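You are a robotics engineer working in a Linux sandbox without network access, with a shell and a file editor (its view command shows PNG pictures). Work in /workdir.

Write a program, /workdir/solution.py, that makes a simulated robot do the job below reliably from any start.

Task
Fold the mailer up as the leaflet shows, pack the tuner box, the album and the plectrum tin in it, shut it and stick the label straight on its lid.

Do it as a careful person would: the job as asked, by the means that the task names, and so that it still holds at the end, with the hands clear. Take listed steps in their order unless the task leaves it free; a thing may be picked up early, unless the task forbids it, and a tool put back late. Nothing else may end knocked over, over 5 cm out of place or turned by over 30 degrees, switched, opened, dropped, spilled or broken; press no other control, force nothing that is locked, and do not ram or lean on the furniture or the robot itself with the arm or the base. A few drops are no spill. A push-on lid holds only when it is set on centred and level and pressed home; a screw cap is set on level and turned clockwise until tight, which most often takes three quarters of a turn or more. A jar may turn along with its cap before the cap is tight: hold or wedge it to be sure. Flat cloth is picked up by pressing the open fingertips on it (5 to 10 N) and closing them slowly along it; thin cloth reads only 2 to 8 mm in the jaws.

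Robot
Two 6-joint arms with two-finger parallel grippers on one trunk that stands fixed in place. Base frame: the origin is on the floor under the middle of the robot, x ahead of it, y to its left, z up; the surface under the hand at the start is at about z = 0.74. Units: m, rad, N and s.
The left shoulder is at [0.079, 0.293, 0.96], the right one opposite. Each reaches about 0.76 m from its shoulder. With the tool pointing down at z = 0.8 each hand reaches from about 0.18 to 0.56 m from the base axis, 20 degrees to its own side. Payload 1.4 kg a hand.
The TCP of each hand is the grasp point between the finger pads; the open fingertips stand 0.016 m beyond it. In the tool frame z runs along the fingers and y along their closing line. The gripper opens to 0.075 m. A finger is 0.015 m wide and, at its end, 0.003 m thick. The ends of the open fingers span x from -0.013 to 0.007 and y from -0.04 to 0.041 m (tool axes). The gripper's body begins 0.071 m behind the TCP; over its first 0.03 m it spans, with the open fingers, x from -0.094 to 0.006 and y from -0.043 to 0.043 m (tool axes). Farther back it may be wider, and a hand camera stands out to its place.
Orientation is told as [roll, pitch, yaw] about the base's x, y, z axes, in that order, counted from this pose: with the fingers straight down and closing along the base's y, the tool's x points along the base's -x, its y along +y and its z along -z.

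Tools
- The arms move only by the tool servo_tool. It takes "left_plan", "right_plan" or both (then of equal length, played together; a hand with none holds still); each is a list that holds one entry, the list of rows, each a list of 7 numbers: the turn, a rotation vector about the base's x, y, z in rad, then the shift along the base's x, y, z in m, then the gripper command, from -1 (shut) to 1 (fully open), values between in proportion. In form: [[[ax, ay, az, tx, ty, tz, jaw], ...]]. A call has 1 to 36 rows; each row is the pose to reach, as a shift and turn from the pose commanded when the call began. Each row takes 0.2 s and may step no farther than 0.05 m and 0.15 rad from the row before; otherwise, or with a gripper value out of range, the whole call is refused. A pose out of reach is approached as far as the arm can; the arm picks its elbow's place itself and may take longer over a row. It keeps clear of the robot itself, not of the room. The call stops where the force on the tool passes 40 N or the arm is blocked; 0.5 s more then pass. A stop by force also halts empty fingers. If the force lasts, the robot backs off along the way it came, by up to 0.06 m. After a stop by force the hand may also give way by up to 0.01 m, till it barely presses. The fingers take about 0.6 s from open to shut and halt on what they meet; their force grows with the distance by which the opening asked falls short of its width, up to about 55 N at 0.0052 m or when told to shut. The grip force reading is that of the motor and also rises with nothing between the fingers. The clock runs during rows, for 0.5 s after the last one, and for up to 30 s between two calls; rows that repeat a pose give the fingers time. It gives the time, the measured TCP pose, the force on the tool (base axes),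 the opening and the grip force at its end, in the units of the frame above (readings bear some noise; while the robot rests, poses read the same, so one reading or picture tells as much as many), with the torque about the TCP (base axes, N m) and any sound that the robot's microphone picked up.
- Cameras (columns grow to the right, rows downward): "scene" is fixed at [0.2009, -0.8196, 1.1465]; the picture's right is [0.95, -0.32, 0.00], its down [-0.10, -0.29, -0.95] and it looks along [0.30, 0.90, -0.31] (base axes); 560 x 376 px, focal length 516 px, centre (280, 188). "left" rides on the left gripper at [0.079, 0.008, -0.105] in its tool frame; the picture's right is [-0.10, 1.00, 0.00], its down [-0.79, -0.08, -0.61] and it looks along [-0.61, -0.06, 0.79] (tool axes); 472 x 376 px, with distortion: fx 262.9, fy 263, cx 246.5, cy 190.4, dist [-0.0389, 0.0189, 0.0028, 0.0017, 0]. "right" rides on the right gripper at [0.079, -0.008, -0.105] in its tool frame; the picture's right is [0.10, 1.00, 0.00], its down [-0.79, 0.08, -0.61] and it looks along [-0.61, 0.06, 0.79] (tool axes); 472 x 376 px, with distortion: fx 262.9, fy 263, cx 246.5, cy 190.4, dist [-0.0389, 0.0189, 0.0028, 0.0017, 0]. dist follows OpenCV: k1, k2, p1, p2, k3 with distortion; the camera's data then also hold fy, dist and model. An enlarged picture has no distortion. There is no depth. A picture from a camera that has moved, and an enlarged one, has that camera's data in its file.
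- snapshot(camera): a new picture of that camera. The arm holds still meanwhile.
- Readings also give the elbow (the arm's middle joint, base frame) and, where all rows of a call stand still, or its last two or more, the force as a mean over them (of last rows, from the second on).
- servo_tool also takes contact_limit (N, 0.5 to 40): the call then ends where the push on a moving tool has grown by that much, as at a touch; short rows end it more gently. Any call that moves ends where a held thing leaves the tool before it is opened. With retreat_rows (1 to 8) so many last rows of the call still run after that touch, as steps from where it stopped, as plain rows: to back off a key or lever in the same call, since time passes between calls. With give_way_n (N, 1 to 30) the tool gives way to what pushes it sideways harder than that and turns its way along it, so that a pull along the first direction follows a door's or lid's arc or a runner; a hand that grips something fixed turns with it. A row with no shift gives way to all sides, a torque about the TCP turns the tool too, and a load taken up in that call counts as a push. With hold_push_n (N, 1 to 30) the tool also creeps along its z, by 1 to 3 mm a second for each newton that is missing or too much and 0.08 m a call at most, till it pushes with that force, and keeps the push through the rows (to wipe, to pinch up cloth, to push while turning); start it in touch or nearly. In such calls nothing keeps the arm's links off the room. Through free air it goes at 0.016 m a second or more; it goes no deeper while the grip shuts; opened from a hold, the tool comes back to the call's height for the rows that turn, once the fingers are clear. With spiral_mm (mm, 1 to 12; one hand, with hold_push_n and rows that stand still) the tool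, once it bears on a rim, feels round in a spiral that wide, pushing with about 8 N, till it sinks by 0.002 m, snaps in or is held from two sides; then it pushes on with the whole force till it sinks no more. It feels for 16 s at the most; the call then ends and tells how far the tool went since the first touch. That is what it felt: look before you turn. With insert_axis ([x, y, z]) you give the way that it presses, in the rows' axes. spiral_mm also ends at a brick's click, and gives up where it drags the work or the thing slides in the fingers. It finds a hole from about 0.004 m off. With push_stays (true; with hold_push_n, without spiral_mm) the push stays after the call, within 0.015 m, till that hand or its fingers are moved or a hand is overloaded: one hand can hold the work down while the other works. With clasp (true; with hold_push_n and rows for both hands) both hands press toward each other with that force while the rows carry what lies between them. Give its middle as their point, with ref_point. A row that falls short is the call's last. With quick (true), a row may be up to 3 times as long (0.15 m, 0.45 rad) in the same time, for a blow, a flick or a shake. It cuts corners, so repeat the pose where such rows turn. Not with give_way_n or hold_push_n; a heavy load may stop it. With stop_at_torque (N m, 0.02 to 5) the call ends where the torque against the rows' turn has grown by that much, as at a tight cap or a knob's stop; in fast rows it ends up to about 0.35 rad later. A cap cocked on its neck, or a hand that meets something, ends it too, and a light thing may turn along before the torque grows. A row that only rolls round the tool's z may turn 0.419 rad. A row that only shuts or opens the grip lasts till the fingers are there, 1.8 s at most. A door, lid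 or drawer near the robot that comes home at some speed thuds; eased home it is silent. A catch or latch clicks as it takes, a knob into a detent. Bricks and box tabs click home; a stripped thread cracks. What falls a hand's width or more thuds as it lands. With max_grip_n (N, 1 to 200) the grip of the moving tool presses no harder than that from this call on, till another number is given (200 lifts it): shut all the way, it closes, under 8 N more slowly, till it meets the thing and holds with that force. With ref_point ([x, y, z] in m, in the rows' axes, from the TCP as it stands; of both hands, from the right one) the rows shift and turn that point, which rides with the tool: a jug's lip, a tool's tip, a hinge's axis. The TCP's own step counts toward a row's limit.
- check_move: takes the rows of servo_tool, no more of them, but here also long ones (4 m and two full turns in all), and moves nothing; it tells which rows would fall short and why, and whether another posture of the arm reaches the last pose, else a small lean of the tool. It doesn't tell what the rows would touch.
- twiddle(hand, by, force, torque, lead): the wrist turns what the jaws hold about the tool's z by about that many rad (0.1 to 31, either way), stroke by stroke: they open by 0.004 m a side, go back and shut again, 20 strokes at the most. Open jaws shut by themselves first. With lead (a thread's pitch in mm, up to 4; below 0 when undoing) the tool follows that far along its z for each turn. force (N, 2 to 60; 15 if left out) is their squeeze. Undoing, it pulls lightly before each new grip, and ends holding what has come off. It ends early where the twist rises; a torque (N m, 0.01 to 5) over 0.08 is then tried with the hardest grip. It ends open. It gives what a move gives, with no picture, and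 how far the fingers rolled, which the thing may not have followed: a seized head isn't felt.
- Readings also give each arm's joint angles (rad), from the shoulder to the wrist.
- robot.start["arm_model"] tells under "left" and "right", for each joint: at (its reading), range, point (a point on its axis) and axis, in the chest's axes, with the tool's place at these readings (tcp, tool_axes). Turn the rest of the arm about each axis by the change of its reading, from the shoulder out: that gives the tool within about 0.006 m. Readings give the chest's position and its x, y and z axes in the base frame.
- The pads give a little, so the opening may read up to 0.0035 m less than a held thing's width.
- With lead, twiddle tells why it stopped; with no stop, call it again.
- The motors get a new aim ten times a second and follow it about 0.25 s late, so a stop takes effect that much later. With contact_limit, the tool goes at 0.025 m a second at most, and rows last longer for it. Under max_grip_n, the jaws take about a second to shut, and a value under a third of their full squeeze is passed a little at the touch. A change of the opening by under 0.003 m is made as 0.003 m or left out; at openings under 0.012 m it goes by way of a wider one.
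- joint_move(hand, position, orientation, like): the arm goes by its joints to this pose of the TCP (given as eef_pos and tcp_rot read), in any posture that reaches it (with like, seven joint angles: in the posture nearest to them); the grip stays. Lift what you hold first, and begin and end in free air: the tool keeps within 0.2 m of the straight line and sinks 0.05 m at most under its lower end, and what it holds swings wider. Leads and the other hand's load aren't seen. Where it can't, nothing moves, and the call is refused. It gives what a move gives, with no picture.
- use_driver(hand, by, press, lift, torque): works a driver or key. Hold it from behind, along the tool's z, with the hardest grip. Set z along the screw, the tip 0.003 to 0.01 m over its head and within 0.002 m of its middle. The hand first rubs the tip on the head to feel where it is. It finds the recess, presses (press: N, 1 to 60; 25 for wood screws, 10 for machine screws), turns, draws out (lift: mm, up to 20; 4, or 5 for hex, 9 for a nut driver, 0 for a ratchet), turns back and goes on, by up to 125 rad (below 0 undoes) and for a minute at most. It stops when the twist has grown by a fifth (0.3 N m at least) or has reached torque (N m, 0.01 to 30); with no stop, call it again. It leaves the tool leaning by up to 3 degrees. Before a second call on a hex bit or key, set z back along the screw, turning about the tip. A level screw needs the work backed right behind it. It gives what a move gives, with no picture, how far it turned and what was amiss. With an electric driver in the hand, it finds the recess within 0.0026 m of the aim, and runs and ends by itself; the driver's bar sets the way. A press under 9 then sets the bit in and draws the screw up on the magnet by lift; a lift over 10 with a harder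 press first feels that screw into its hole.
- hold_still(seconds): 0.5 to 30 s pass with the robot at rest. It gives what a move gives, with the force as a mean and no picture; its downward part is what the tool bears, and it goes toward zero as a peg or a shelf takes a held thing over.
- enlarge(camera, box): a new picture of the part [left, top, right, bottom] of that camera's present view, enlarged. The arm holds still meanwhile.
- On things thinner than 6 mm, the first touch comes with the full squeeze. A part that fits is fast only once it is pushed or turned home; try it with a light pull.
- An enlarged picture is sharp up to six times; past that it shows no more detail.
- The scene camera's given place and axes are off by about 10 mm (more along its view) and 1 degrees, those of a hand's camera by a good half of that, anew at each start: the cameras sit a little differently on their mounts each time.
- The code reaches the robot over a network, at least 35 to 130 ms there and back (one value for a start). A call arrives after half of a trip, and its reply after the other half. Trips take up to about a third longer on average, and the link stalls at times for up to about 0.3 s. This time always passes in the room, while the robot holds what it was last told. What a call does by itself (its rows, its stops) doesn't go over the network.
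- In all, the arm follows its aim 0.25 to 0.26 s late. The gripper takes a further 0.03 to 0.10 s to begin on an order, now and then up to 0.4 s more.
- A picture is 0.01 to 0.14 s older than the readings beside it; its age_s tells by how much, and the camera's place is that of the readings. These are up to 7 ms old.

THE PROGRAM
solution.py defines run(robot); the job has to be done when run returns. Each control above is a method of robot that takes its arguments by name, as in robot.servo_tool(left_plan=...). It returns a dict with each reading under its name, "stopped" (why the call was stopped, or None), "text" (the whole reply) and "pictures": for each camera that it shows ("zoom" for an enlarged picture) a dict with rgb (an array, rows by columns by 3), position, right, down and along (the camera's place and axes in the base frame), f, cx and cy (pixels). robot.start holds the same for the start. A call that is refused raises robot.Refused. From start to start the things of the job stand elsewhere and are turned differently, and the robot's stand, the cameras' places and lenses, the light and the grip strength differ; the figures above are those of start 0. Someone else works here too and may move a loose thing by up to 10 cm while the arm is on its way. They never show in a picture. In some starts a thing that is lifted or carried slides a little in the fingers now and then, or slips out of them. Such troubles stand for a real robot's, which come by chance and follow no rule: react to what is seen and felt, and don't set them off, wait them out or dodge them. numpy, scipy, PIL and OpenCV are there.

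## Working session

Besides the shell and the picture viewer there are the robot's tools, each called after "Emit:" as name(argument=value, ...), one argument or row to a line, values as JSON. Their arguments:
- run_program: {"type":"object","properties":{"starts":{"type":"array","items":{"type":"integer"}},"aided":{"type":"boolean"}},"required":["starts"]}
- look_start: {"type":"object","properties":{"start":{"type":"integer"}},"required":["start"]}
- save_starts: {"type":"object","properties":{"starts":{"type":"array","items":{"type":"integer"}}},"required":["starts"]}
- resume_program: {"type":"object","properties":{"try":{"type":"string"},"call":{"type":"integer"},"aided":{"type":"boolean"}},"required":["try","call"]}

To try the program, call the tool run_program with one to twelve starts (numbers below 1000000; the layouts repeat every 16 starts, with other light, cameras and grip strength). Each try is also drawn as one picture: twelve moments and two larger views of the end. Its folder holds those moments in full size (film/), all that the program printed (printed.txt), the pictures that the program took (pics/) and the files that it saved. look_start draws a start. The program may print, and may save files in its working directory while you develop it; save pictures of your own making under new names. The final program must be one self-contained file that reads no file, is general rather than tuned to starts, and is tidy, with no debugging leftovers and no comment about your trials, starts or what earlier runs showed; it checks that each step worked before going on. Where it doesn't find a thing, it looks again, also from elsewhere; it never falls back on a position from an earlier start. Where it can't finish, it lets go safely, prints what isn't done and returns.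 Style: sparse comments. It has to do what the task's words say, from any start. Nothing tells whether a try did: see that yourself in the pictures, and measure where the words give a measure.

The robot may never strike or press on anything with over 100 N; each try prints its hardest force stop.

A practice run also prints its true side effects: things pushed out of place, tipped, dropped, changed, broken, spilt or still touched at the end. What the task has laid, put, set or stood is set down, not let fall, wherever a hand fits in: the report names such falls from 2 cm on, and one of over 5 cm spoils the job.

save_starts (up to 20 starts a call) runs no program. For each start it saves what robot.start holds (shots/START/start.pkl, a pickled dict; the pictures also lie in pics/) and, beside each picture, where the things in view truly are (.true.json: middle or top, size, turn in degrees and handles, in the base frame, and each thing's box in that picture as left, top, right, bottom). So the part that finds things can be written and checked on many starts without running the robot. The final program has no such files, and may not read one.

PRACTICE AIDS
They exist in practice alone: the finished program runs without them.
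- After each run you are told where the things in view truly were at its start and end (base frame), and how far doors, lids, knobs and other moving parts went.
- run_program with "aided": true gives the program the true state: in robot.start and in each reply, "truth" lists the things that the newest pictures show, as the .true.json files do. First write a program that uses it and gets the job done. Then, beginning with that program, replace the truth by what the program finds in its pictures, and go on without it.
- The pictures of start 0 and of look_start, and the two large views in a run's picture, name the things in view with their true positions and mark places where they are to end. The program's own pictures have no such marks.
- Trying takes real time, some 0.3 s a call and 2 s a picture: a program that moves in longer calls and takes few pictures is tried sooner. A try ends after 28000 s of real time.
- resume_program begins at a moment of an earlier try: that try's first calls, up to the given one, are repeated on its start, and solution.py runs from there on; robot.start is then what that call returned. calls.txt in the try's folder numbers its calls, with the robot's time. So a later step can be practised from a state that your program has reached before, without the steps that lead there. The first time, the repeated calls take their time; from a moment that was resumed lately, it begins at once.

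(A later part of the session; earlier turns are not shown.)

```bash
cd /workdir; cat src/hands.py src/folds.py
```

```text
PARK = np.array([17, -24, 92, 82, 76, -86]) * D  # high to the side, with the camera on the work
HOLD = 20.0  # N with which a hand holds the mailer down


def ramp(x, xs, ys):
    return float(np.interp(x, xs, ys))


class Block:
    """A box-shaped thing; T is the middle of its underside."""

    def __init__(self, T, size):
        self.T, self.size = T, np.array(size)

    def corners(self):
        a, b, h = self.size / [2, 2, 1]
        return app(self.T, slab(-a, a, -b, b, 0) + slab(-a, a, -b, b, h))

    def points(self):
        return surface(self.corners(), 0.015)


class Hands(World):
    """Planned moves among the things on the table."""

    def __init__(self, robot):
        super().__init__(robot)
        self.fixed = NOTHING  # points of the label feeder
        self.items = {}

    def other(self, arm):
        return self.right if arm is self.left else self.left

    def spot(self, u, v, z=0.0):
        return app(self.M, [u, v, z])

    def way(self, u, v, z=0.0):
        return self.M[:3, :3] @ unit([u, v, z])

    def frame(self, name, **angles):
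        return self.M @ panel_poses({**self.angles, **angles})[name]

    def things(self, skip=(), **angles):
        poses = panel_poses({**self.angles, **angles})
        card = [app(self.M @ poses[n], P) for n, P in PANEL_POINTS.items() if n not in skip]
        P = np.vstack(card + [self.fixed] + [item.points() for item in self.items.values()])
        return P[P[:, 2] > TABLE + 0.005]

    def occupied(self, arm):
        """The points that an arm's motors are told to take up."""
        return arm_points(arm, motor_angles(arm, arm.q_goal[None], arm.push)[0], arm.opening)

    def travel(self, arm, q, opening=None):
        """Goes to a posture through free air."""
        opening = arm.opening if opening is None else opening
        Q, room = route(arm, arm.q_goal, q, max(opening, arm.opening), self.things(), self.occupied(self.other(arm)))
        log('   travel', arm.name, len(Q), round(room, 3))
        return self.move({arm: [Way(arm.chain.fk(q), opening, NO_PUSH, 0.035) for q in between(Q, 2)[1:]]})

    def park(self, *arms):
        for a in arms:
            self.travel(a, PARK)

    def land(self, arm, T):
        """Comes down from just above T until the tips rest on what lies there."""
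        self.move({arm: Way(shift(T, 0.009 * Z), speed=0.005)})
        self.settle(arm)
        self.move({arm: Way(shift(T, -0.004 * Z), speed=0.003)})
        arm.rest()

    def lift_off(self, arm, T):
        self.move({arm: Way(push=NO_PUSH)})
        arm.rest()
        self.move({arm: Way(T, speed=0.02)})

    def plan_hold(self, arm, spots, things, other, brace=NO_PUSH):
        """Where and how a hand can press the mailer down, clear of the other hand's work."""
        choices, lean = [], self.way(0.15, -0.5 * arm.side, -1)
        for p in spots:
            down = Aim(self.spot(*p, THICK), leans=[(Z, lean, 2)], push=brace - HOLD * Z, things=things, other=other)
            above = Aim(down.at + 0.03 * Z - 0.02 * lean, leans=down.leans, things=self.things(), touch=False, room=0.01)
            choices.append([above, down])
        return Plan(arm, choices, smooth=8)

    def hold(self, plan):
        arm = plan.arm
        self.travel(arm, plan.Q[0], 0.0)
        self.land(arm, plan.poses[1])
        self.move({arm: Way(push=-HOLD * Z)})

    def work(self, arm, ways, **options):
        """Moves one hand; if the other holds the mailer down, it leans against the push."""
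        holder = self.other(arm)
        if holder.push[2] > -5:
            return self.move({arm: ways}, **options)
        push, brace = arm.push, []
        for w in ways:
            push = push if w.push is None else np.asarray(w.push, float)
            brace.append(Way(push=holder.push * Z - 0.75 * push * [1, 1, 0]))
        return self.move({arm: ways, holder: brace}, **options)

    def sight(self, arm):
        """Corrects the mailer's place, as this arm sees it."""
        view = self.picture(arm.name)
        C, cov, share = fit_view(view, inv(view.T) @ self.M, self.angles, (10, 6, 3))
        near = app(inv(self.M), arm.at[:3, 3]) * [1, 1, 0]
        e = app(view.T @ C, near) - app(self.M, near)
        log('   sight', arm.name, round(share, 2), (e * 1000).round(1))
        return e if share > 0.3 else 0 * e

    def approach(self, plan):
        """Goes to a plan's first posture and gives its poses, shifted to where this hand sees the mailer."""
        arm = plan.arm
        self.travel(arm, plan.Q[0], plan.aims[0].opening)
        self.settle(arm, tol=0.002, tries=2)
        e = self.sight(arm)
        plan.poses = [shift(arm.chain.fk(q), e) for q in plan.Q]
        return plan.poses

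    def follow(self, plan, keys, speed=0.008, loaded=True, **options):
        ways = [Way(plan.poses[k], plan.aims[k].opening, plan.aims[k].push * loaded, speed) for k in keys]
        return self.work(plan.arm, ways, **options)


NAME = {1: "l", -1: "r"}
STEADY = 12.0  # N with which the mailer is held down by its front wall


def radians(**angles):
    return {n: a * D for n, a in angles.items()}


class Folds(Hands):
    """How the hands go about each fold."""

    def prise_plan(self, arm, panel, edge, out, roll=44, lean=(0.1, 0), other=None):
        o, choices = self.way(*out), []
        pivot = app(self.frame(panel), [*edge, 0]) - 0.0705 * o
        pivot[2] = TABLE + THICK
        other = self.occupied(self.other(arm)) if other is None else other
        for s in (-1, 1):
            def aim(a, up=0.0):
                leans = [(Y * s, o * np.cos(a * D) + Z * np.sin(a * D), 30), (Z, self.way(*lean, -1), 3)]
                return Aim(pivot + up * Z, [0, -s * 0.0375, 0], leans, 0.075, -(0 if up else HOLD) * Z, self.things(), other, touch=not up)
            choices.append([aim(-2.3, 0.03), aim(-2.3), aim(roll / 2), aim(roll)])
        return Plan(arm, choices, smooth=4)

    def take_edge(self, plan):
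        """Stands one finger beyond a flat flap's crease and squeezes the other on its edge."""
        arm, far, offset = plan.arm, plan.aims[0].on, 0.0
        inward = unit(plan.poses[1][:3, :3] @ far * [1, 1, 0])
        for _ in range(4):
            self.land(arm, shift(self.approach(plan)[1], offset * inward))
            arm.lever = 0.4 * far
            self.move({arm: [Way(push=-HOLD * Z), Way(push=2.5 * inward - HOLD * Z)]}); mshow(self, arm, 'down')
            self.move({arm: Way(opening=0.0)}, hold=3, max_grip_n=10); mshow(self, arm, 'shut')
            if arm.width > 0.063:
                arm.rest()
                return
            offset += 0.003 if arm.width > 0.052 else -0.003
            self.leave_edge(arm)
        raise Failed("a flap's edge was not caught")

    def roll_edge(self, plan):
        """Rolls the hand about the standing finger, which lifts the edge."""
        arm, poses = plan.arm, plan.poses
        on = unit(plan.aims[0].on) * arm.width / 2
        pivot, arm.lever = app(arm.goal, on), 1.2 * on
        turns = [blend(poses[k], poses[k + 1], t)[:3, :3] for k in (1, 2) for t in (0.5, 1)]
        return [Way(pose(R, pivot - R @ on)) for R in turns]

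    def leave_edge(self, arm):
        self.move({arm: Way(opening=0.075, push=NO_PUSH)}, max_grip_n=200)
        arm.lever = np.zeros(3)
        arm.rest()
        self.move({arm: Way(shift(arm.goal, 0.03 * Z))})

    def hook(self, panel, edge, out, s, opening, keys, lean=(0.1, 0), other=NOTHING):
        """Aims for a finger that takes a raised flap by its edge and swings it up; shut fingers use their outside.

        A key is (hinge angles, how far the tip is past the edge, force along the flap, force across it, undercut)."""
        o, lean, aims = self.way(*out), self.way(*lean, -1), []
        for angles, depth, along, across, undercut in keys:
            T = self.frame(panel, **angles)
            by_tip = (o * np.cos(undercut * D) - Z * np.sin(undercut * D)) @ T[:3, :3] @ [*out, 0] < 0
            at, up = app(T, [*(np.array(edge) - depth * by_tip * np.array(out)), 0]), depth * (not by_tip)
            on = [0, s * (opening / 2 if opening else -0.003 - 0.19 * up), -up]
            tilt = (undercut + (0 if opening else 11)) * D
            leans = [(Y * s, o * np.cos(tilt) - Z * np.sin(tilt), ramp(T[2, 2], [0.3, 0.9], [8, 20])), (Z, lean, 4)]
            if not aims:
                aims = [Aim(at + 0.009 * o + up * Z, on, leans, opening, things=self.things(), other=other, touch=not up) for up in (0.035, 0)]
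            aims.append(Aim(at, on, leans, opening, T[:3, :3] @ [*(-along * np.array(out)), across], self.things([panel], **angles), other))
        return aims

    def pinch(self, panel, place, along, s, angles, opening=0.0, back=0.0, push=NO_PUSH, on=0, skip=(), firm=25, other=NOTHING, dip=0.0):
        """The aim for fingers astride a flap, pointing along it or dipping under it."""
        T = self.frame(panel, **angles)
        z = T[:3, :3] @ unit([*along, 0])
        z, normal = z * np.cos(dip) - T[:3, 2] * np.sin(dip), T[:3, 2] * np.cos(dip) + z * np.sin(dip)
        at = app(T, [*place, MID * (1 - abs(on)) - 0.02 * np.sin(dip)]) - back * z
        return Aim(at, [0, -on * s * opening / 2, 0], [(Y * s, normal, 25), (Z, z, firm)], opening, push, self.things([panel, *skip], **angles), other)

    def front_plan(self, arm, now, other=NOTHING):
        """Hooks the front wall up, takes it between the fingers and bends it over."""
        choices, v = [], 0.05 * arm.side
        for s in (-1, 1):
            keys = [(radians(front=a), ramp(a, [now, 32], [0.0625 * np.sin(now * D) + 0.001, 0.011]), ramp(a, [25, 60], [6.5, 1]), ramp(a, [now, 20], [0.5, 4.5]), 16)
                    for a in (now, now + 5, now / 2 + 18, 36, 48, 60, 74)]
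            aims = self.hook("front", (-0.129, v), (-1, 0), s, 0.04, keys, other=other)
            grasp = ("front", (-0.1, v), (1, -0.62 * arm.side), -s)
            aims.append(self.pinch(*grasp, radians(front=78), 0.04, push=self.way(1, 0, 0.15) * 4, on=1))
            aims.append(self.pinch(*grasp, radians(front=78)))
            aims += [self.pinch(*grasp, radians(front=a), push=-8 * Z) for a in (92, 110, 125, 139, 152)]
            choices.append(aims)
        return Plan(arm, choices, smooth=5)

    def front_ear_plan(self, arm, first=NOTHING, last=NOTHING):
        k, ear = arm.side, "fear_" + NAME[arm.side]
        grasp = (ear, (-0.099, k * 0.146), (1, 0), -k)
        now, front = self.angles[ear] / D, min(self.angles["front"] / D, 88)
        aims = [self.pinch(*grasp, {}, 0.035, back) for back in (0.05, 0.0)]
        aims += [self.pinch(*grasp, radians(**{ear: a}, front=front), other=first) for a in (now, 20, 45, 70, 92, 112, 132, 152)]
        aims.append(self.pinch(*grasp, radians(**{ear: 92}, front=front), 0.02, 0.05))
        return Plan(arm, [aims], smooth=1)

    def slip_under(self, under, length):
        """The aims that bring a fingertip down on the table and along it to where `under` has it."""
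        under.at[2] = TABLE
        back = -length * unit(under.leans[1][1] * [1, 1, 0])
        return [Aim(under.at + back + up * Z, under.on, under.leans, under.opening, things=self.things(), touch=not up) for up in (0.035, 0)] + [under]

    def side_grip(self, panel, k, s, angles, place, slant, opening, force=(0, 0), dip=0, on=0):
        """The aim for fingers astride a flap of the back wall or lid; force is (along the back wall, across it)."""
        push = self.frame("back", **angles)[:3, :3] @ [-force[0], 0, force[1]]
        along = (np.sin(slant * D), -k * np.cos(slant * D))
        return self.pinch(panel, (place[0], k * place[1]), along, s, angles, opening, push=push, on=on, firm=6 if opening else 20, dip=dip * D)

    def back_plan(self, arm):
        """Slides a finger under a lid wing, swings lid and back wall up, takes the wing and bends them over."""
        k, wing, choices = arm.side, "wing_" + NAME[arm.side], []
        for s in (-1, 1):
            def aim(a, place, slant, dip=0, opening=0.024, force=(0, 2.5), bent=8, on=1):
                return self.side_grip(wing, k, s, radians(back=a, lid=min(a, 2), **{wing: bent}), place, slant, opening, force, dip, on)
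            aims = self.slip_under(aim(0, (0.187, 0.107), 30, 36, 0.05, (0, 0), 0), 0.06)
            aims += [aim(*key) for key in ((14, (0.187, 0.106), 30, 28, 0.045), (23, (0.185, 0.105), 28, 18, 0.035), (35, (0.182, 0.105), 20, 10, 0.03),
                                           (48, (0.18, 0.106), 5, 3), (65, (0.178, 0.109), -18), (85, (0.176, 0.113), -32), (105, (0.176, 0.116), -32))]
            aims += [aim(105, (0.176, 0.118), -32, 0, 0.0, (4, 2.2), bent, 0) for bent in (5, -24)]
            aims += [aim(a, (0.176, 0.118), -32, 0, 0.0, (ramp(a, [105, 145], [7, 5]), ramp(a, [120, 150], [2.2, 8])), 0, 0) for a in (105, 120, 132, 142, 151)]
            aims.append(aim(90, (0.176, 0.118), -32, 0, 0.0, (0, 0), 0, 0))
            choices.append(aims)
        return Plan(arm, choices, smooth=4)

    def back_ear_plan(self, arm, other=NOTHING):
        """Pushes a back ear round with the shut fingertips."""
        k, ear = arm.side, "bear_" + NAME[arm.side]
        now, aims = self.angles[ear] / D, []
        for a, away, up in ((now, 0.016, 0.03), (now, 0.016, 0), (now, 0, 0), *[(a, 0, 0) for a in range(19, 160, 14) if a > now + 8]):
            angles = radians(**{ear: a})
            T = self.frame(ear, **angles)
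            n, out = T[:3, 2], k * T[:3, 1]
            lean = self.way(ramp(a, [15, 120], [0, 0.55]), -k * ramp(a, [40, 140], [0.85, 0.3]), -1)
            camera = self.way(-1, -k * ramp(a, [15, 110], [0, 1.2]))
            aims.append(Aim(app(T, [0.1, k * 0.146, -0.005 - away]) + up * unit(Z + out), leans=[(Z, lean, 6), (X, unit(camera - lean * (camera @ lean)), 3)],
                            push=n * 1.2 * (not away), things=self.things(**angles), other=other, touch=not away, room=0.008 if away else 0.025))
        return Plan(arm, [aims], smooth=3)

    def upright_plan(self, arm):
        """Takes a lid wing and brings the back wall upright."""
        k, wing, choices = arm.side, "wing_" + NAME[arm.side], []
        now = self.angles["back"] / D
        for s, slant in ((-1, -30), (1, -30), (-1, -55), (1, -55)):
            def aim(a, opening, back=0.0, force=0):
                place = 0.195 - back * np.sin(slant * D), 0.124 + back * np.cos(slant * D)
                return self.side_grip(wing, k, s, radians(back=a), place, slant, opening, (force, 0))
            choices.append([aim(now, 0.045, 0.06), aim(now, 0.045), aim(now, 0), aim((now + 94) / 2, 0, force=4), aim(94, 0, force=5), aim(88, 0.06), aim(88, 0.06, 0.06)])
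        return Plan(arm, choices, smooth=4)

    def steady_plan(self, arm, other=NOTHING):
        """Takes the front wall, stands it upright and holds the mailer down by it."""
        choices = []
        for s in (-1, 1):
            for v, slant in ((0.04, 0.6), (0.055, 0.3)):
                def aim(angles, opening=0.0, back=0.0, **more):
                    return self.pinch("front", (-0.101, v * arm.side), (1, -slant * arm.side), s, angles, opening, back, firm=12, other=other, **more)
                choices.append([aim({}, 0.04, 0.06), aim({}, 0.04), aim({}), aim(radians(front=90), push=-STEADY * Z)])
        return Plan(arm, choices, smooth=4)

    def side_plan(self, arm):
        """Pushes a side wall up from below, rolls its inner half over and squeezes it home between the fingers."""
        k, n, choices = arm.side, NAME[arm.side], []
        outer, top, inner = "outer_" + n, "top_" + n, "inner_" + n
        o, lean = self.way(0, k), self.way(0.2, 0, -1)

        def shape(a, b):
            bent = ramp(b, [0, 26, 104, 180], [0, 13, 92, 90])
            return radians(**{outer: a, top: bent, inner: b - bent})
        for s in (-1, 1):
            def aim(at, tilt, things, opening=0.0, push=NO_PUSH, face=0.003, up=0.0, touch=True):
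                leans = [(Y * s, o * np.cos(tilt * D) - Z * np.sin(tilt * D), 20), (Z, lean, 3)]
                return Aim(at, [0, -s * (opening / 2 + face + 0.19 * up), -up], leans, opening, push, things, touch=touch)

            def rest(a, b):
                return self.things([outer, top, inner, "fear_" + n, "bear_" + n], **shape(a, b))
            aims = [aim(self.spot(-0.03, k * 0.262, 0.045), 42, self.things(), touch=False)]
            aims += [aim(self.spot(-0.03, k * v, 0.009), 42, rest(0, 0)) for v in (0.254, 0.228)]
            for a, tilt, up, opening in ((12, 42, 0.018, 0), (26, 42, 0.018, 0), (42, 40, 0.018, 0), (58, 34, 0, 0), (74, 28, 0, 0.012), (89, 24, 0, 0.026)):
                T = self.frame(inner, **shape(a, 12))
                at = app(T, [ramp(a, [20, 90], [-0.03, -0.01]), k * (0.241 if up else 0.223), 0])
                aims.append(aim(at, tilt, rest(a, 12), opening, 1.6 * T[:3, 2], up=up))
            for b, tilt, spare, force in ((26, 24, 0.016, 3), (38, 25, 0.016, 3), (50, 27, 0.016, 3), (63, 30, 0.012, 3), (76, 28, 0.004, 3), (90, 23, -0.001, 3),
                                          (105, 17, -0.002, 4), (120, 12, -0.002, 4), (135, 7, -0.001, 4), (150, 3, 0, 3), (165, 0, 0, 2), (180, 0, -0.01, 2)):
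                at = app(self.frame(inner, **shape(90, b)), [-0.008, k * 0.222, 0])
                opening = max(((self.spot(0, k * 0.1095) - at) @ o + spare) / np.cos(tilt * D), 0)
                push = -force * unit(Z + ramp(b, [26, 90], [1.2, 0]) * o)
                aims.append(aim(at, tilt, rest(90, b), opening, push, ramp(b, [76, 105, 165, 180], [0.003, 0, 0, 0.005])))
            choices.append(aims)
        return Plan(arm, choices, smooth=5)
```

```bash
cd /workdir; cat src/job.py src/dev.py; cat exp/e34.py exp/e37.py exp/e32.py
```

```text
class Job(Folds):
    def open_off(self, arm, opening=0.03, back=0.06):
        self.move({arm: Way(opening=opening, push=NO_PUSH)}, hold=2)
        self.move({arm: Way(shift(arm.goal, -back * arm.goal[:3, 2]))})

    def let_up(self, hold):
        self.lift_off(hold.arm, hold.poses[0])

    def slide(self, arms, goal):
        """Slides the mailer over the table with the hands that pinch it."""
        self.move({a: Way(goal @ inv(self.M) @ a.goal, speed=0.012) for a in arms})
        self.M = goal

    def raise_front(self):
        L, R = self.left, self.right
        prise = self.prise_plan(R, "front", (-0.129, -0.06), (-1, 0), 30)
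        swept = np.vstack([prise.swept(), self.front_plan(R, 12).swept(slice(0, 11))])
        hold = self.plan_hold(L, [(0.03, 0.02), (0.03, 0.05)], self.things(front=90 * D), swept, self.way(-1, 0) * 5); log(prise.cost, hold.cost)
        for _ in range(3):
            self.take_edge(prise)
            self.hold(hold)
            self.work(R, [Way(push=self.way(1, 0) * 9 - HOLD * Z)]); mshow(self, R, 'push')
            self.move({R: Way()}, hold=2, max_grip_n=17); mshow(self, R, 'tight')
            for w in self.roll_edge(prise): self.work(R, [w]); mshow(self, R, 'roll')
            held = R.width > 0.052
            self.work(R, [Way(push=-HOLD * Z)])
            self.leave_edge(R); tshow(self)
            if held:
                break
            self.let_up(hold)
        self.look(0, front=(0, 30))
        plan = self.front_plan(R, max(self.angles["front"] / D, 3), self.occupied(L)); log(np.round(plan.costs))
        poses = self.approach(plan)
        self.land(R, poses[1])
        T = shift(poses[2], self.way(1, 0) * 0.002)
        T[2, 3] = R.at[2, 3] - 0.002
        self.move({R: Way(T, speed=0.004)})
        self.follow(plan, range(2, 11), 0.006)
        self.move({R: Way()}, hold=3); mshow(self, R, 'grasp')
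        self.let_up(hold)
        self.park(L)
        self.follow(plan, range(11, 16), 0.005); tshow(self)
        self.robot.hold_still(seconds=20)
        self.follow(plan, (14, 13, 12, 11))
        self.move({R: Way(opening=0.03, push=NO_PUSH)}, hold=2)
        self.angles['front'] = 87 * D
        self.look(front=(60, 100), fear_l=(-24, 9), fear_r=(-24, 9))
        self.move({R: Way(opening=0.0)}, hold=3)

    def raise_back(self):
        L, R = self.left, self.right
        self.slide([R], self.station); self.look()
        plan = self.back_plan(L); log(np.round(plan.costs))
        swing = np.vstack([self.things(back=a * D) for a in (10, 45, 70, 90, 104)])
        hold = self.plan_hold(R, [(-0.01, 0.0), (-0.02, -0.015)], swing, plan.swept(slice(0, 12)), self.way(1, 0) * 2); log(hold.cost, hold.choice)
        poses = self.approach(plan)
        self.land(L, poses[1])
        down = R.goal
        self.move({R: Way(turn(self.way(1, 0), down[:3, 3], 1.5 * D) @ turn(self.way(0, 1), self.spot(0.316, 0), 7 * D) @ down, speed=0.01)})
        T = poses[2].copy()
        T[2, 3] = L.at[2, 3] - 0.001
        self.move({L: Way(T, speed=0.005)}); zoom(self, (0.08, 0.05, 0.03), 0.5)
        self.move({R: Way(down, speed=0.01)})
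        self.open_off(R, 0.02)
        self.hold(hold)
        before = self.M
        self.look(back=(0, 18), wing_l=(0, 30)); save(self, 'under')
        plan.poses = [self.M @ inv(before) @ T for T in plan.poses]
        self.swing_back(plan, hold)

    def swing_back(self, plan, hold):
        L, R = self.left, self.right
        self.follow(plan, range(3, 10)); self.angles['back'] = 100 * D; self.look(back=(80, 120), lid=(-9, 24), wing_l=(-9, 30))
        self.follow(plan, [10])
        self.move({L: Way()}, hold=3)
        self.follow(plan, (11, 12)); mshow(self, L, 'wing')
        self.let_up(hold)
        self.park(R)
        self.follow(plan, range(13, 17)); mshow(self, L, 'over'); self.angles['back'] = 145 * D; self.look(back=(126, 165), lid=(-18, 24))
        self.robot.hold_still(seconds=30); tshow(self)
        self.follow(plan, (15, 14, 13, 12, 17), 0.01, False)
        self.open_off(L, 0.06, 0.07)
        self.park(L)
        self.angles.update(radians(back=87, lid=0, wing_l=0))
        self.look(0.016, back=(51, 105), lid=(-15, 24), wing_l=(-24, 24), bear_l=(-24, 9), bear_r=(-24, 9))

    def fold_front_ears(self):
        arms = self.left, self.right
        plans = {a: self.front_ear_plan(a) for a in arms}; log(*[np.round(p.costs) for p in plans.values()])
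        for a in arms:
            self.approach(plans[a])
            self.follow(plans[a], [1])
        self.move({a: Way(plans[a].poses[2], 0.0) for a in arms}, hold=3)
        for a in arms:
            self.follow(plans[a], range(3, 10))
            self.robot.hold_still(seconds=4); tshow(self)
            self.follow(plans[a], (8, 7, 6))
        self.angles.update(radians(fear_l=92, fear_r=92))
        self.look()
        self.slide(arms, self.station)
        self.move({a: Way(opening=0.02) for a in arms}, hold=2)
        self.move({a: Way(shift(a.goal, -0.05 * a.goal[:3, 2])) for a in arms})
        self.park(*arms)
        self.look(fear_l=(60, 110), fear_r=(60, 110), front=(66, 96))

    def hold_beside(self, plan):
        k = plan.arm.side
        hold = self.plan_hold(self.other(plan.arm), [(0.0, -k * 0.03), (0.0, -k * 0.05), (0.01, -k * 0.065)], self.things(), plan.swept(), self.way(0, k))
        log(np.round(plan.costs), hold.cost, hold.choice)
        self.approach(plan)
        self.hold(hold)
        return hold

    def fold_back_ear(self, arm):
        plan = self.back_ear_plan(arm)
        hold, n = self.hold_beside(plan), len(plan.Q)
        self.follow(plan, range(1, n))
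        self.robot.hold_still(seconds=4); tshow(self)
        self.follow(plan, range(n - 2, n - 8, -1), loaded=False)
        self.move({arm: Way(shift(arm.goal, -0.06 * arm.goal[:3, 2]))})
        self.angles['bear_' + NAME[arm.side]] = 90 * D
        self.let_up(hold)
        self.park(hold.arm, arm)
        self.look(back=(51, 99), **{'bear_' + NAME[arm.side]: (60, 120)})

    def stand_back(self, arm):
        plan = self.upright_plan(arm); log(np.round(plan.costs))
        self.approach(plan)
        self.follow(plan, (1, 2))
        self.move({arm: Way()}, hold=3)
        self.follow(plan, (3, 4)); zoom(self, (0, 0, 0.05), 0.5)
        self.follow(plan, (5, 6))
        self.angles["back"] = 86 * D
        self.park(arm)
        self.look(back=(60, 99), lid=(-15, 24))

    def fold_side(self, arm):
        holder = self.other(arm)
        plan = self.side_plan(arm)
        steady = self.steady_plan(holder, plan.swept()); log(np.round(plan.costs), np.round(steady.costs), steady.choice)
        self.approach(steady)
        self.follow(steady, (1, 2))
        self.move({holder: Way()}, hold=3)
        self.follow(steady, [3], loaded=False); mshow(self, holder, 'steady')
        self.angles['front'] = 90 * D
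        self.approach(plan)
        down = holder.goal
        self.follow(plan, [1])
        self.move({holder: Way(turn(self.way(0, 1), self.spot(0.0665, 0), 15 * D) @ down, speed=0.008)}); tshow(self)
        self.follow(plan, [2], 0.005); mshow(self, arm, 'under'); zoom(self, (0, 0.12 * arm.side, 0.05), 0.45)
        self.move({holder: [Way(down, speed=0.006), Way(push=-STEADY * Z)]}); mshow(self, holder, 'down')
        for ks in ([3, 4, 5], [6, 7, 8], [9, 10, 11], [12, 13, 14], [15, 16, 17], [18, 19, 20]):
            steps(self, plan, ks, 'side', speed=0.005); zoom(self, (0, 0.12 * arm.side, 0.05), 0.4)
        self.move({arm: Way()}, hold=5); mshow(self, arm, 'crimp')
        self.work(arm, [Way(opening=0.03, push=NO_PUSH), Way()]); mshow(self, arm, 'open')
        self.open_off(arm, 0.03)
        self.open_off(holder, 0.03)
        self.park(holder, arm)
        n = NAME[arm.side]; self.angles.update(radians(**{'outer_' + n: 90, 'top_' + n: 90, 'inner_' + n: 90})); self.look()


import pickle, base64, zlib, copy
np.set_printoptions(suppress=True,linewidth=200)
_f=[]
def log(*a):
    if not _f: _f.append(open('log.txt','w'))
    _f[0].write(' '.join(map(str,a))+'\n'); _f[0].flush()
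SHORT={'front wall':'front','back wall':'back','lid':'lid','tuck flap':'tuck'}
for _s in ('left','right'):
    for _a,_b in (('outer wall','outer'),('wall top','top'),('inner wall','inner'),('front ear','fear'),('back ear','bear'),('lid wing','wing'),('wing','wing')):
        SHORT[_s+' '+_a]=_b+'_'+_s[0]
def tangles(truth):
    d={SHORT.get(t['name'][7:],t['name'][7:]):t['now'] for t in truth or [] if 'now' in t}; n={t['name']:t for t in truth or []}
    if 'back' not in d and 'lid' in d and 'mailer' in n:
        p=app(inv(truthM(truth)),n['mailer lid']['centre']); d['back']=round(np.arctan2(p[2]-MID,p[0]-0.0665)/D-d['lid']*0.507,1)
    return d
def truthM(t):
    t={x['name']:x for x in t}; m=t['mailer']
    return pose(rv(Z*(m['yaw']+90)*D),[*m['centre'][:2],0.74])
class Tap:
    def __init__(s,robot,n=0): s.r=robot; s.n=n; s.start=robot.start; s.Refused=robot.Refused; s.truth=robot.start.get('truth'); s.b=None; s.keep=True; s.time=0
    def __getattr__(s,k):
        f=getattr(s.r,k)
        def g(**kw):
            r=f(**kw); s.n+=1
            s.truth=r.get('truth',s.truth); s.time=r.get('time_s',s.time)
            if r.get('stopped'): log('  !! call',s.n,'stopped:',str(r['stopped'])[:150])
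            for l in r['text'].split('\n'):
                if any(w in l.lower() for w in('sound','heard','click','thud','out of reach')) and k!='check_move': log('  !! call',s.n,l[:200])
            if r.get('pictures') and s.keep and k in('snapshot','enlarge'):
                pickle.dump(dict(n=s.n,kw=kw,pic=next(iter(r['pictures'].values())),truth=r.get('truth'),state=state_of(s.b) if s.b else None),open('shot%04d.pkl'%s.n,'wb'))
            return r
        return g
def plain(o):
    if isinstance(o,View): return ('View',{k:(v.name if k=='arm' and v else v) for k,v in o.__dict__.items() if k not in('rgb','im','yellow','blocked')})
    if isinstance(o,dict) and any(isinstance(v,View) for v in o.values()): return ('Views',{k:plain(v)[1] for k,v in o.items()})
    if isinstance(o,dict) and any(isinstance(v,Block) for v in o.values()): return ('Blocks',{k:v.__dict__ for k,v in o.items()})
    return o
def state_of(b):
    d={k:plain(v) for k,v in b.__dict__.items() if k not in('robot','arms','left','right','reply','sights')}
    d['reply']={k:v for k,v in b.reply.items() if k not in('pictures','truth')}
    d['arms']={h:dict(a.__dict__,chain=a.chain.__dict__) for h,a in b.arms.items()}
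    d['n']=getattr(b.robot,'n',0)
    return copy.deepcopy(d)
def restore(d,robot=None,cls=None):
    cls=cls or globals().get('Job',World)
    b=cls.__new__(cls); b.__dict__.update(d); b.arms={}
    for h,x in d['arms'].items():
        a=Arm.__new__(Arm); a.lever=np.zeros(3); a.__dict__.update(x); a.chain=Chain.__new__(Chain); a.chain.__dict__.update(x['chain']); b.arms[h]=a
    b.left,b.right=b.arms['left'],b.arms['right']
    for k,v in d.items():
        if isinstance(v,tuple) and v and isinstance(v[0],str) and v[0]=='View':
            w=View.__new__(View); w.__dict__.update(v[1]); w.arm=b.arms.get(w.arm); setattr(b,k,w)
        if isinstance(v,tuple) and v and isinstance(v[0],str) and v[0]=='Views':
            o={}
            for n,x in v[1].items():
                w=o[n]=View.__new__(View); w.__dict__.update(x); w.arm=b.arms.get(w.arm)
            setattr(b,k,o)
        if isinstance(v,tuple) and v and isinstance(v[0],str) and v[0]=='Blocks': setattr(b,k,{n:Block(**x) for n,x in v[1].items()})
    for n in PANELS: b.angles.setdefault(n,0.0)
    if robot is not None: b.robot=Tap(robot,d['n']); b.robot.b=b
    return b
def begin(robot):
    if 'STATE' in globals(): return restore(pickle.loads(zlib.decompress(base64.b64decode(STATE))),robot)
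    t=Tap(robot); t.b=globals().get('Job',World)(t); return t.b
def save(b,name):
    pickle.dump(state_of(b),open(name+'.state','wb')); log('== saved',name,'call',b.robot.n,'t',b.robot.time)
def tshow(b,tag=''):
    t=b.robot.truth or []
    log('   ',b.robot.n,tag,changed(b),*[(x['centre'],x['yaw'],x['tilt']) for x in t if x['name']=='mailer'])
_last={}
def changed(b):
    t=tangles(b.robot.truth); d={k:v for k,v in t.items() if abs(v-_last.get(k,0))>0.9}; _last.update(d); return d
def mshow(b,a,tag=''):
    M=b.M; f=lambda T:(app(inv(M),T[:3,3])*1000).round(1)
    log(b.robot.n,tag,a.name[0],'goal',f(a.goal),'at',f(a.at),'rot',(M[:3,:3].T@logr(a.at[:3,:3]@a.goal[:3,:3].T)/D).round(1),'F',(M[:3,:3].T@a.force).round(1),'w',a.width,changed(b))
def zoom(b,P,w=0.2,tag=''):
    v=b.zoom('scene',[app(b.M,P)],w/3); tshow(b,tag); return v

def gauge(b,truth=None):
    """ties truth to the robot's frame"""
    b.G=b.M@inv(truthM(truth or b.robot.truth)); cheat(b,b.robot.start.get('truth') or []); cheat(b)
def cheat(b,truth=None):
    truth=b.robot.truth if truth is None else truth
    for t in truth:
        T=b.G@pose(rv(Z*t.get('yaw',0)*D),[*t.get('centre',[0,0])[:2],TABLE])
        if t['name']=='mailer': b.M=b.G@truthM(truth)
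        if t['name'] in('tuner box','album','plectrum tin'): b.items[t['name']]=Block(T,t['size'])
        if t['name']=='label' and not len(b.fixed):
            if (T[0,1]<0): T=T@pose(rv(Z*np.pi),[0,0,0])
            b.fixed=np.vstack([Block(T@pose(np.eye(3),[0,0.026,0]),[0.12,0.118,0.075]).points(),Block(T@pose(np.eye(3),[0,0,0.073]),[0.076,0.114,0.002]).points()]); b.label=T
    b.angles.update({k:v*D for k,v in tangles(truth).items()})
def peek(b,P=(0.02,0,0.07),w=0.75,tag=''):
    zoom(b,P,w,tag); cheat(b)

_send=Body.send; _t=[]
def _traced(b,rows,**o):
    r=_send(b,rows,**o)
    if not _t: _t.append(open('trace.txt','w'))
    if b.M is not None:
        f=lambda T:(app(inv(b.M),T[:3,3])*1000).round(1); g=lambda v:(b.M[:3,:3].T@v).round(1)
        for h in rows:
            a=b.arms[h]; print(b.robot.n,h[0],'goal',f(a.goal),'at',f(a.at),'cmd',f(a.cmd),'push',g(a.push),'F',g(a.force),'w',a.width,'q',(a.q/D).round(1),{k:v for k,v in tangles(b.robot.truth).items() if abs(v)>0.7},file=_t[0],flush=True)
    return r
Body.send=_traced

def steps(b,p,keys,tag,**o):
    for k in keys:
        ok=b.follow(p,k if isinstance(k,(list,range)) else [k],**o); mshow(b,p.arm,(tag,k))
        if not ok: raise Failed(tag)

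_look=World.look; _seen={}
_pic=World.picture
def _picture(b,*a):
    v=_pic(b,*a); t=b.robot.truth if hasattr(b.robot,'n') else None
    if t: _seen.update(tangles(t)); _seen.update({'M':truthM(t)} if any(x['name']=='mailer' for x in t) else {})
    return v
World.picture=_picture
def _logged_look(b,*a,**k):
    _seen.clear(); M0=b.M; f=_look(b,*a,**k); e=''
    if 'M' in _seen and hasattr(b,'G'):
        T=b.G@_seen['M']; e=((f.M-T)[:2,3]*1000).round(1),round(logr(f.M[:3,:3]@T[:3,:3].T)[2]/D,1)
    log('  look',b.robot.n,len(f.views),'share %.2f'%f.share,'moved',(app(inv(M0),f.M[:3,3])[:2]*1000).round(),round(logr(f.M[:3,:3]@M0[:3,:3].T)[2]/D,1),'err',*e,
        ' '.join('%s %d/%s(%.1f)'%(n,round(a/D),_seen.get(n),f.support[n]) for n,a in f.angles.items() if n in k or abs(a/D-_seen.get(n,a/D))>4))
    return f
World.look=_logged_look
def run(robot):
    b=begin(robot); L,R=b.left,b.right
    b.fold_side(L); save(b,'side1')
    b.fold_side(R); save(b,'side-1')
def run(robot):
    b=begin(robot); L,R=b.left,b.right
    b.station=pose(rv(Z*-6*D),[0.365,0.012,TABLE])
    b.raise_front(); save(b,'front')
    b.raise_back(); save(b,'back')
    b.fold_front_ears(); save(b,'fears')
    for a in (L,R): b.fold_back_ear(a); save(b,'bear%d'%a.side)
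    b.stand_back(L); save(b,'stood')
def run(robot):
    b=begin(robot); L,R=b.left,b.right
    b.survey(); v=b.picture('scene'); gauge(b); log('misfit',round(b.misfit,2),b.shares,round(b.scene_share,2))
    b.park(L,R); b.look(); save(b,'survey')
    b.station=pose(rv(Z*-6*D),[0.365,0.012,TABLE])
    for a in (L,R):
        n='inner_'+NAME[a.side]
        b.prise(a,n,(0.0,a.side*0.24),(0,a.side)); b.park(a); b.look(**{n:(0,48)})
    save(b,'prised')
    b.raise_front(); save(b,'front')
    b.raise_back(); save(b,'back')
    b.fold_front_ears(); save(b,'fears')
    for a in (L,R): b.fold_back_ear(a); save(b,'bear%d'%a.side)
```

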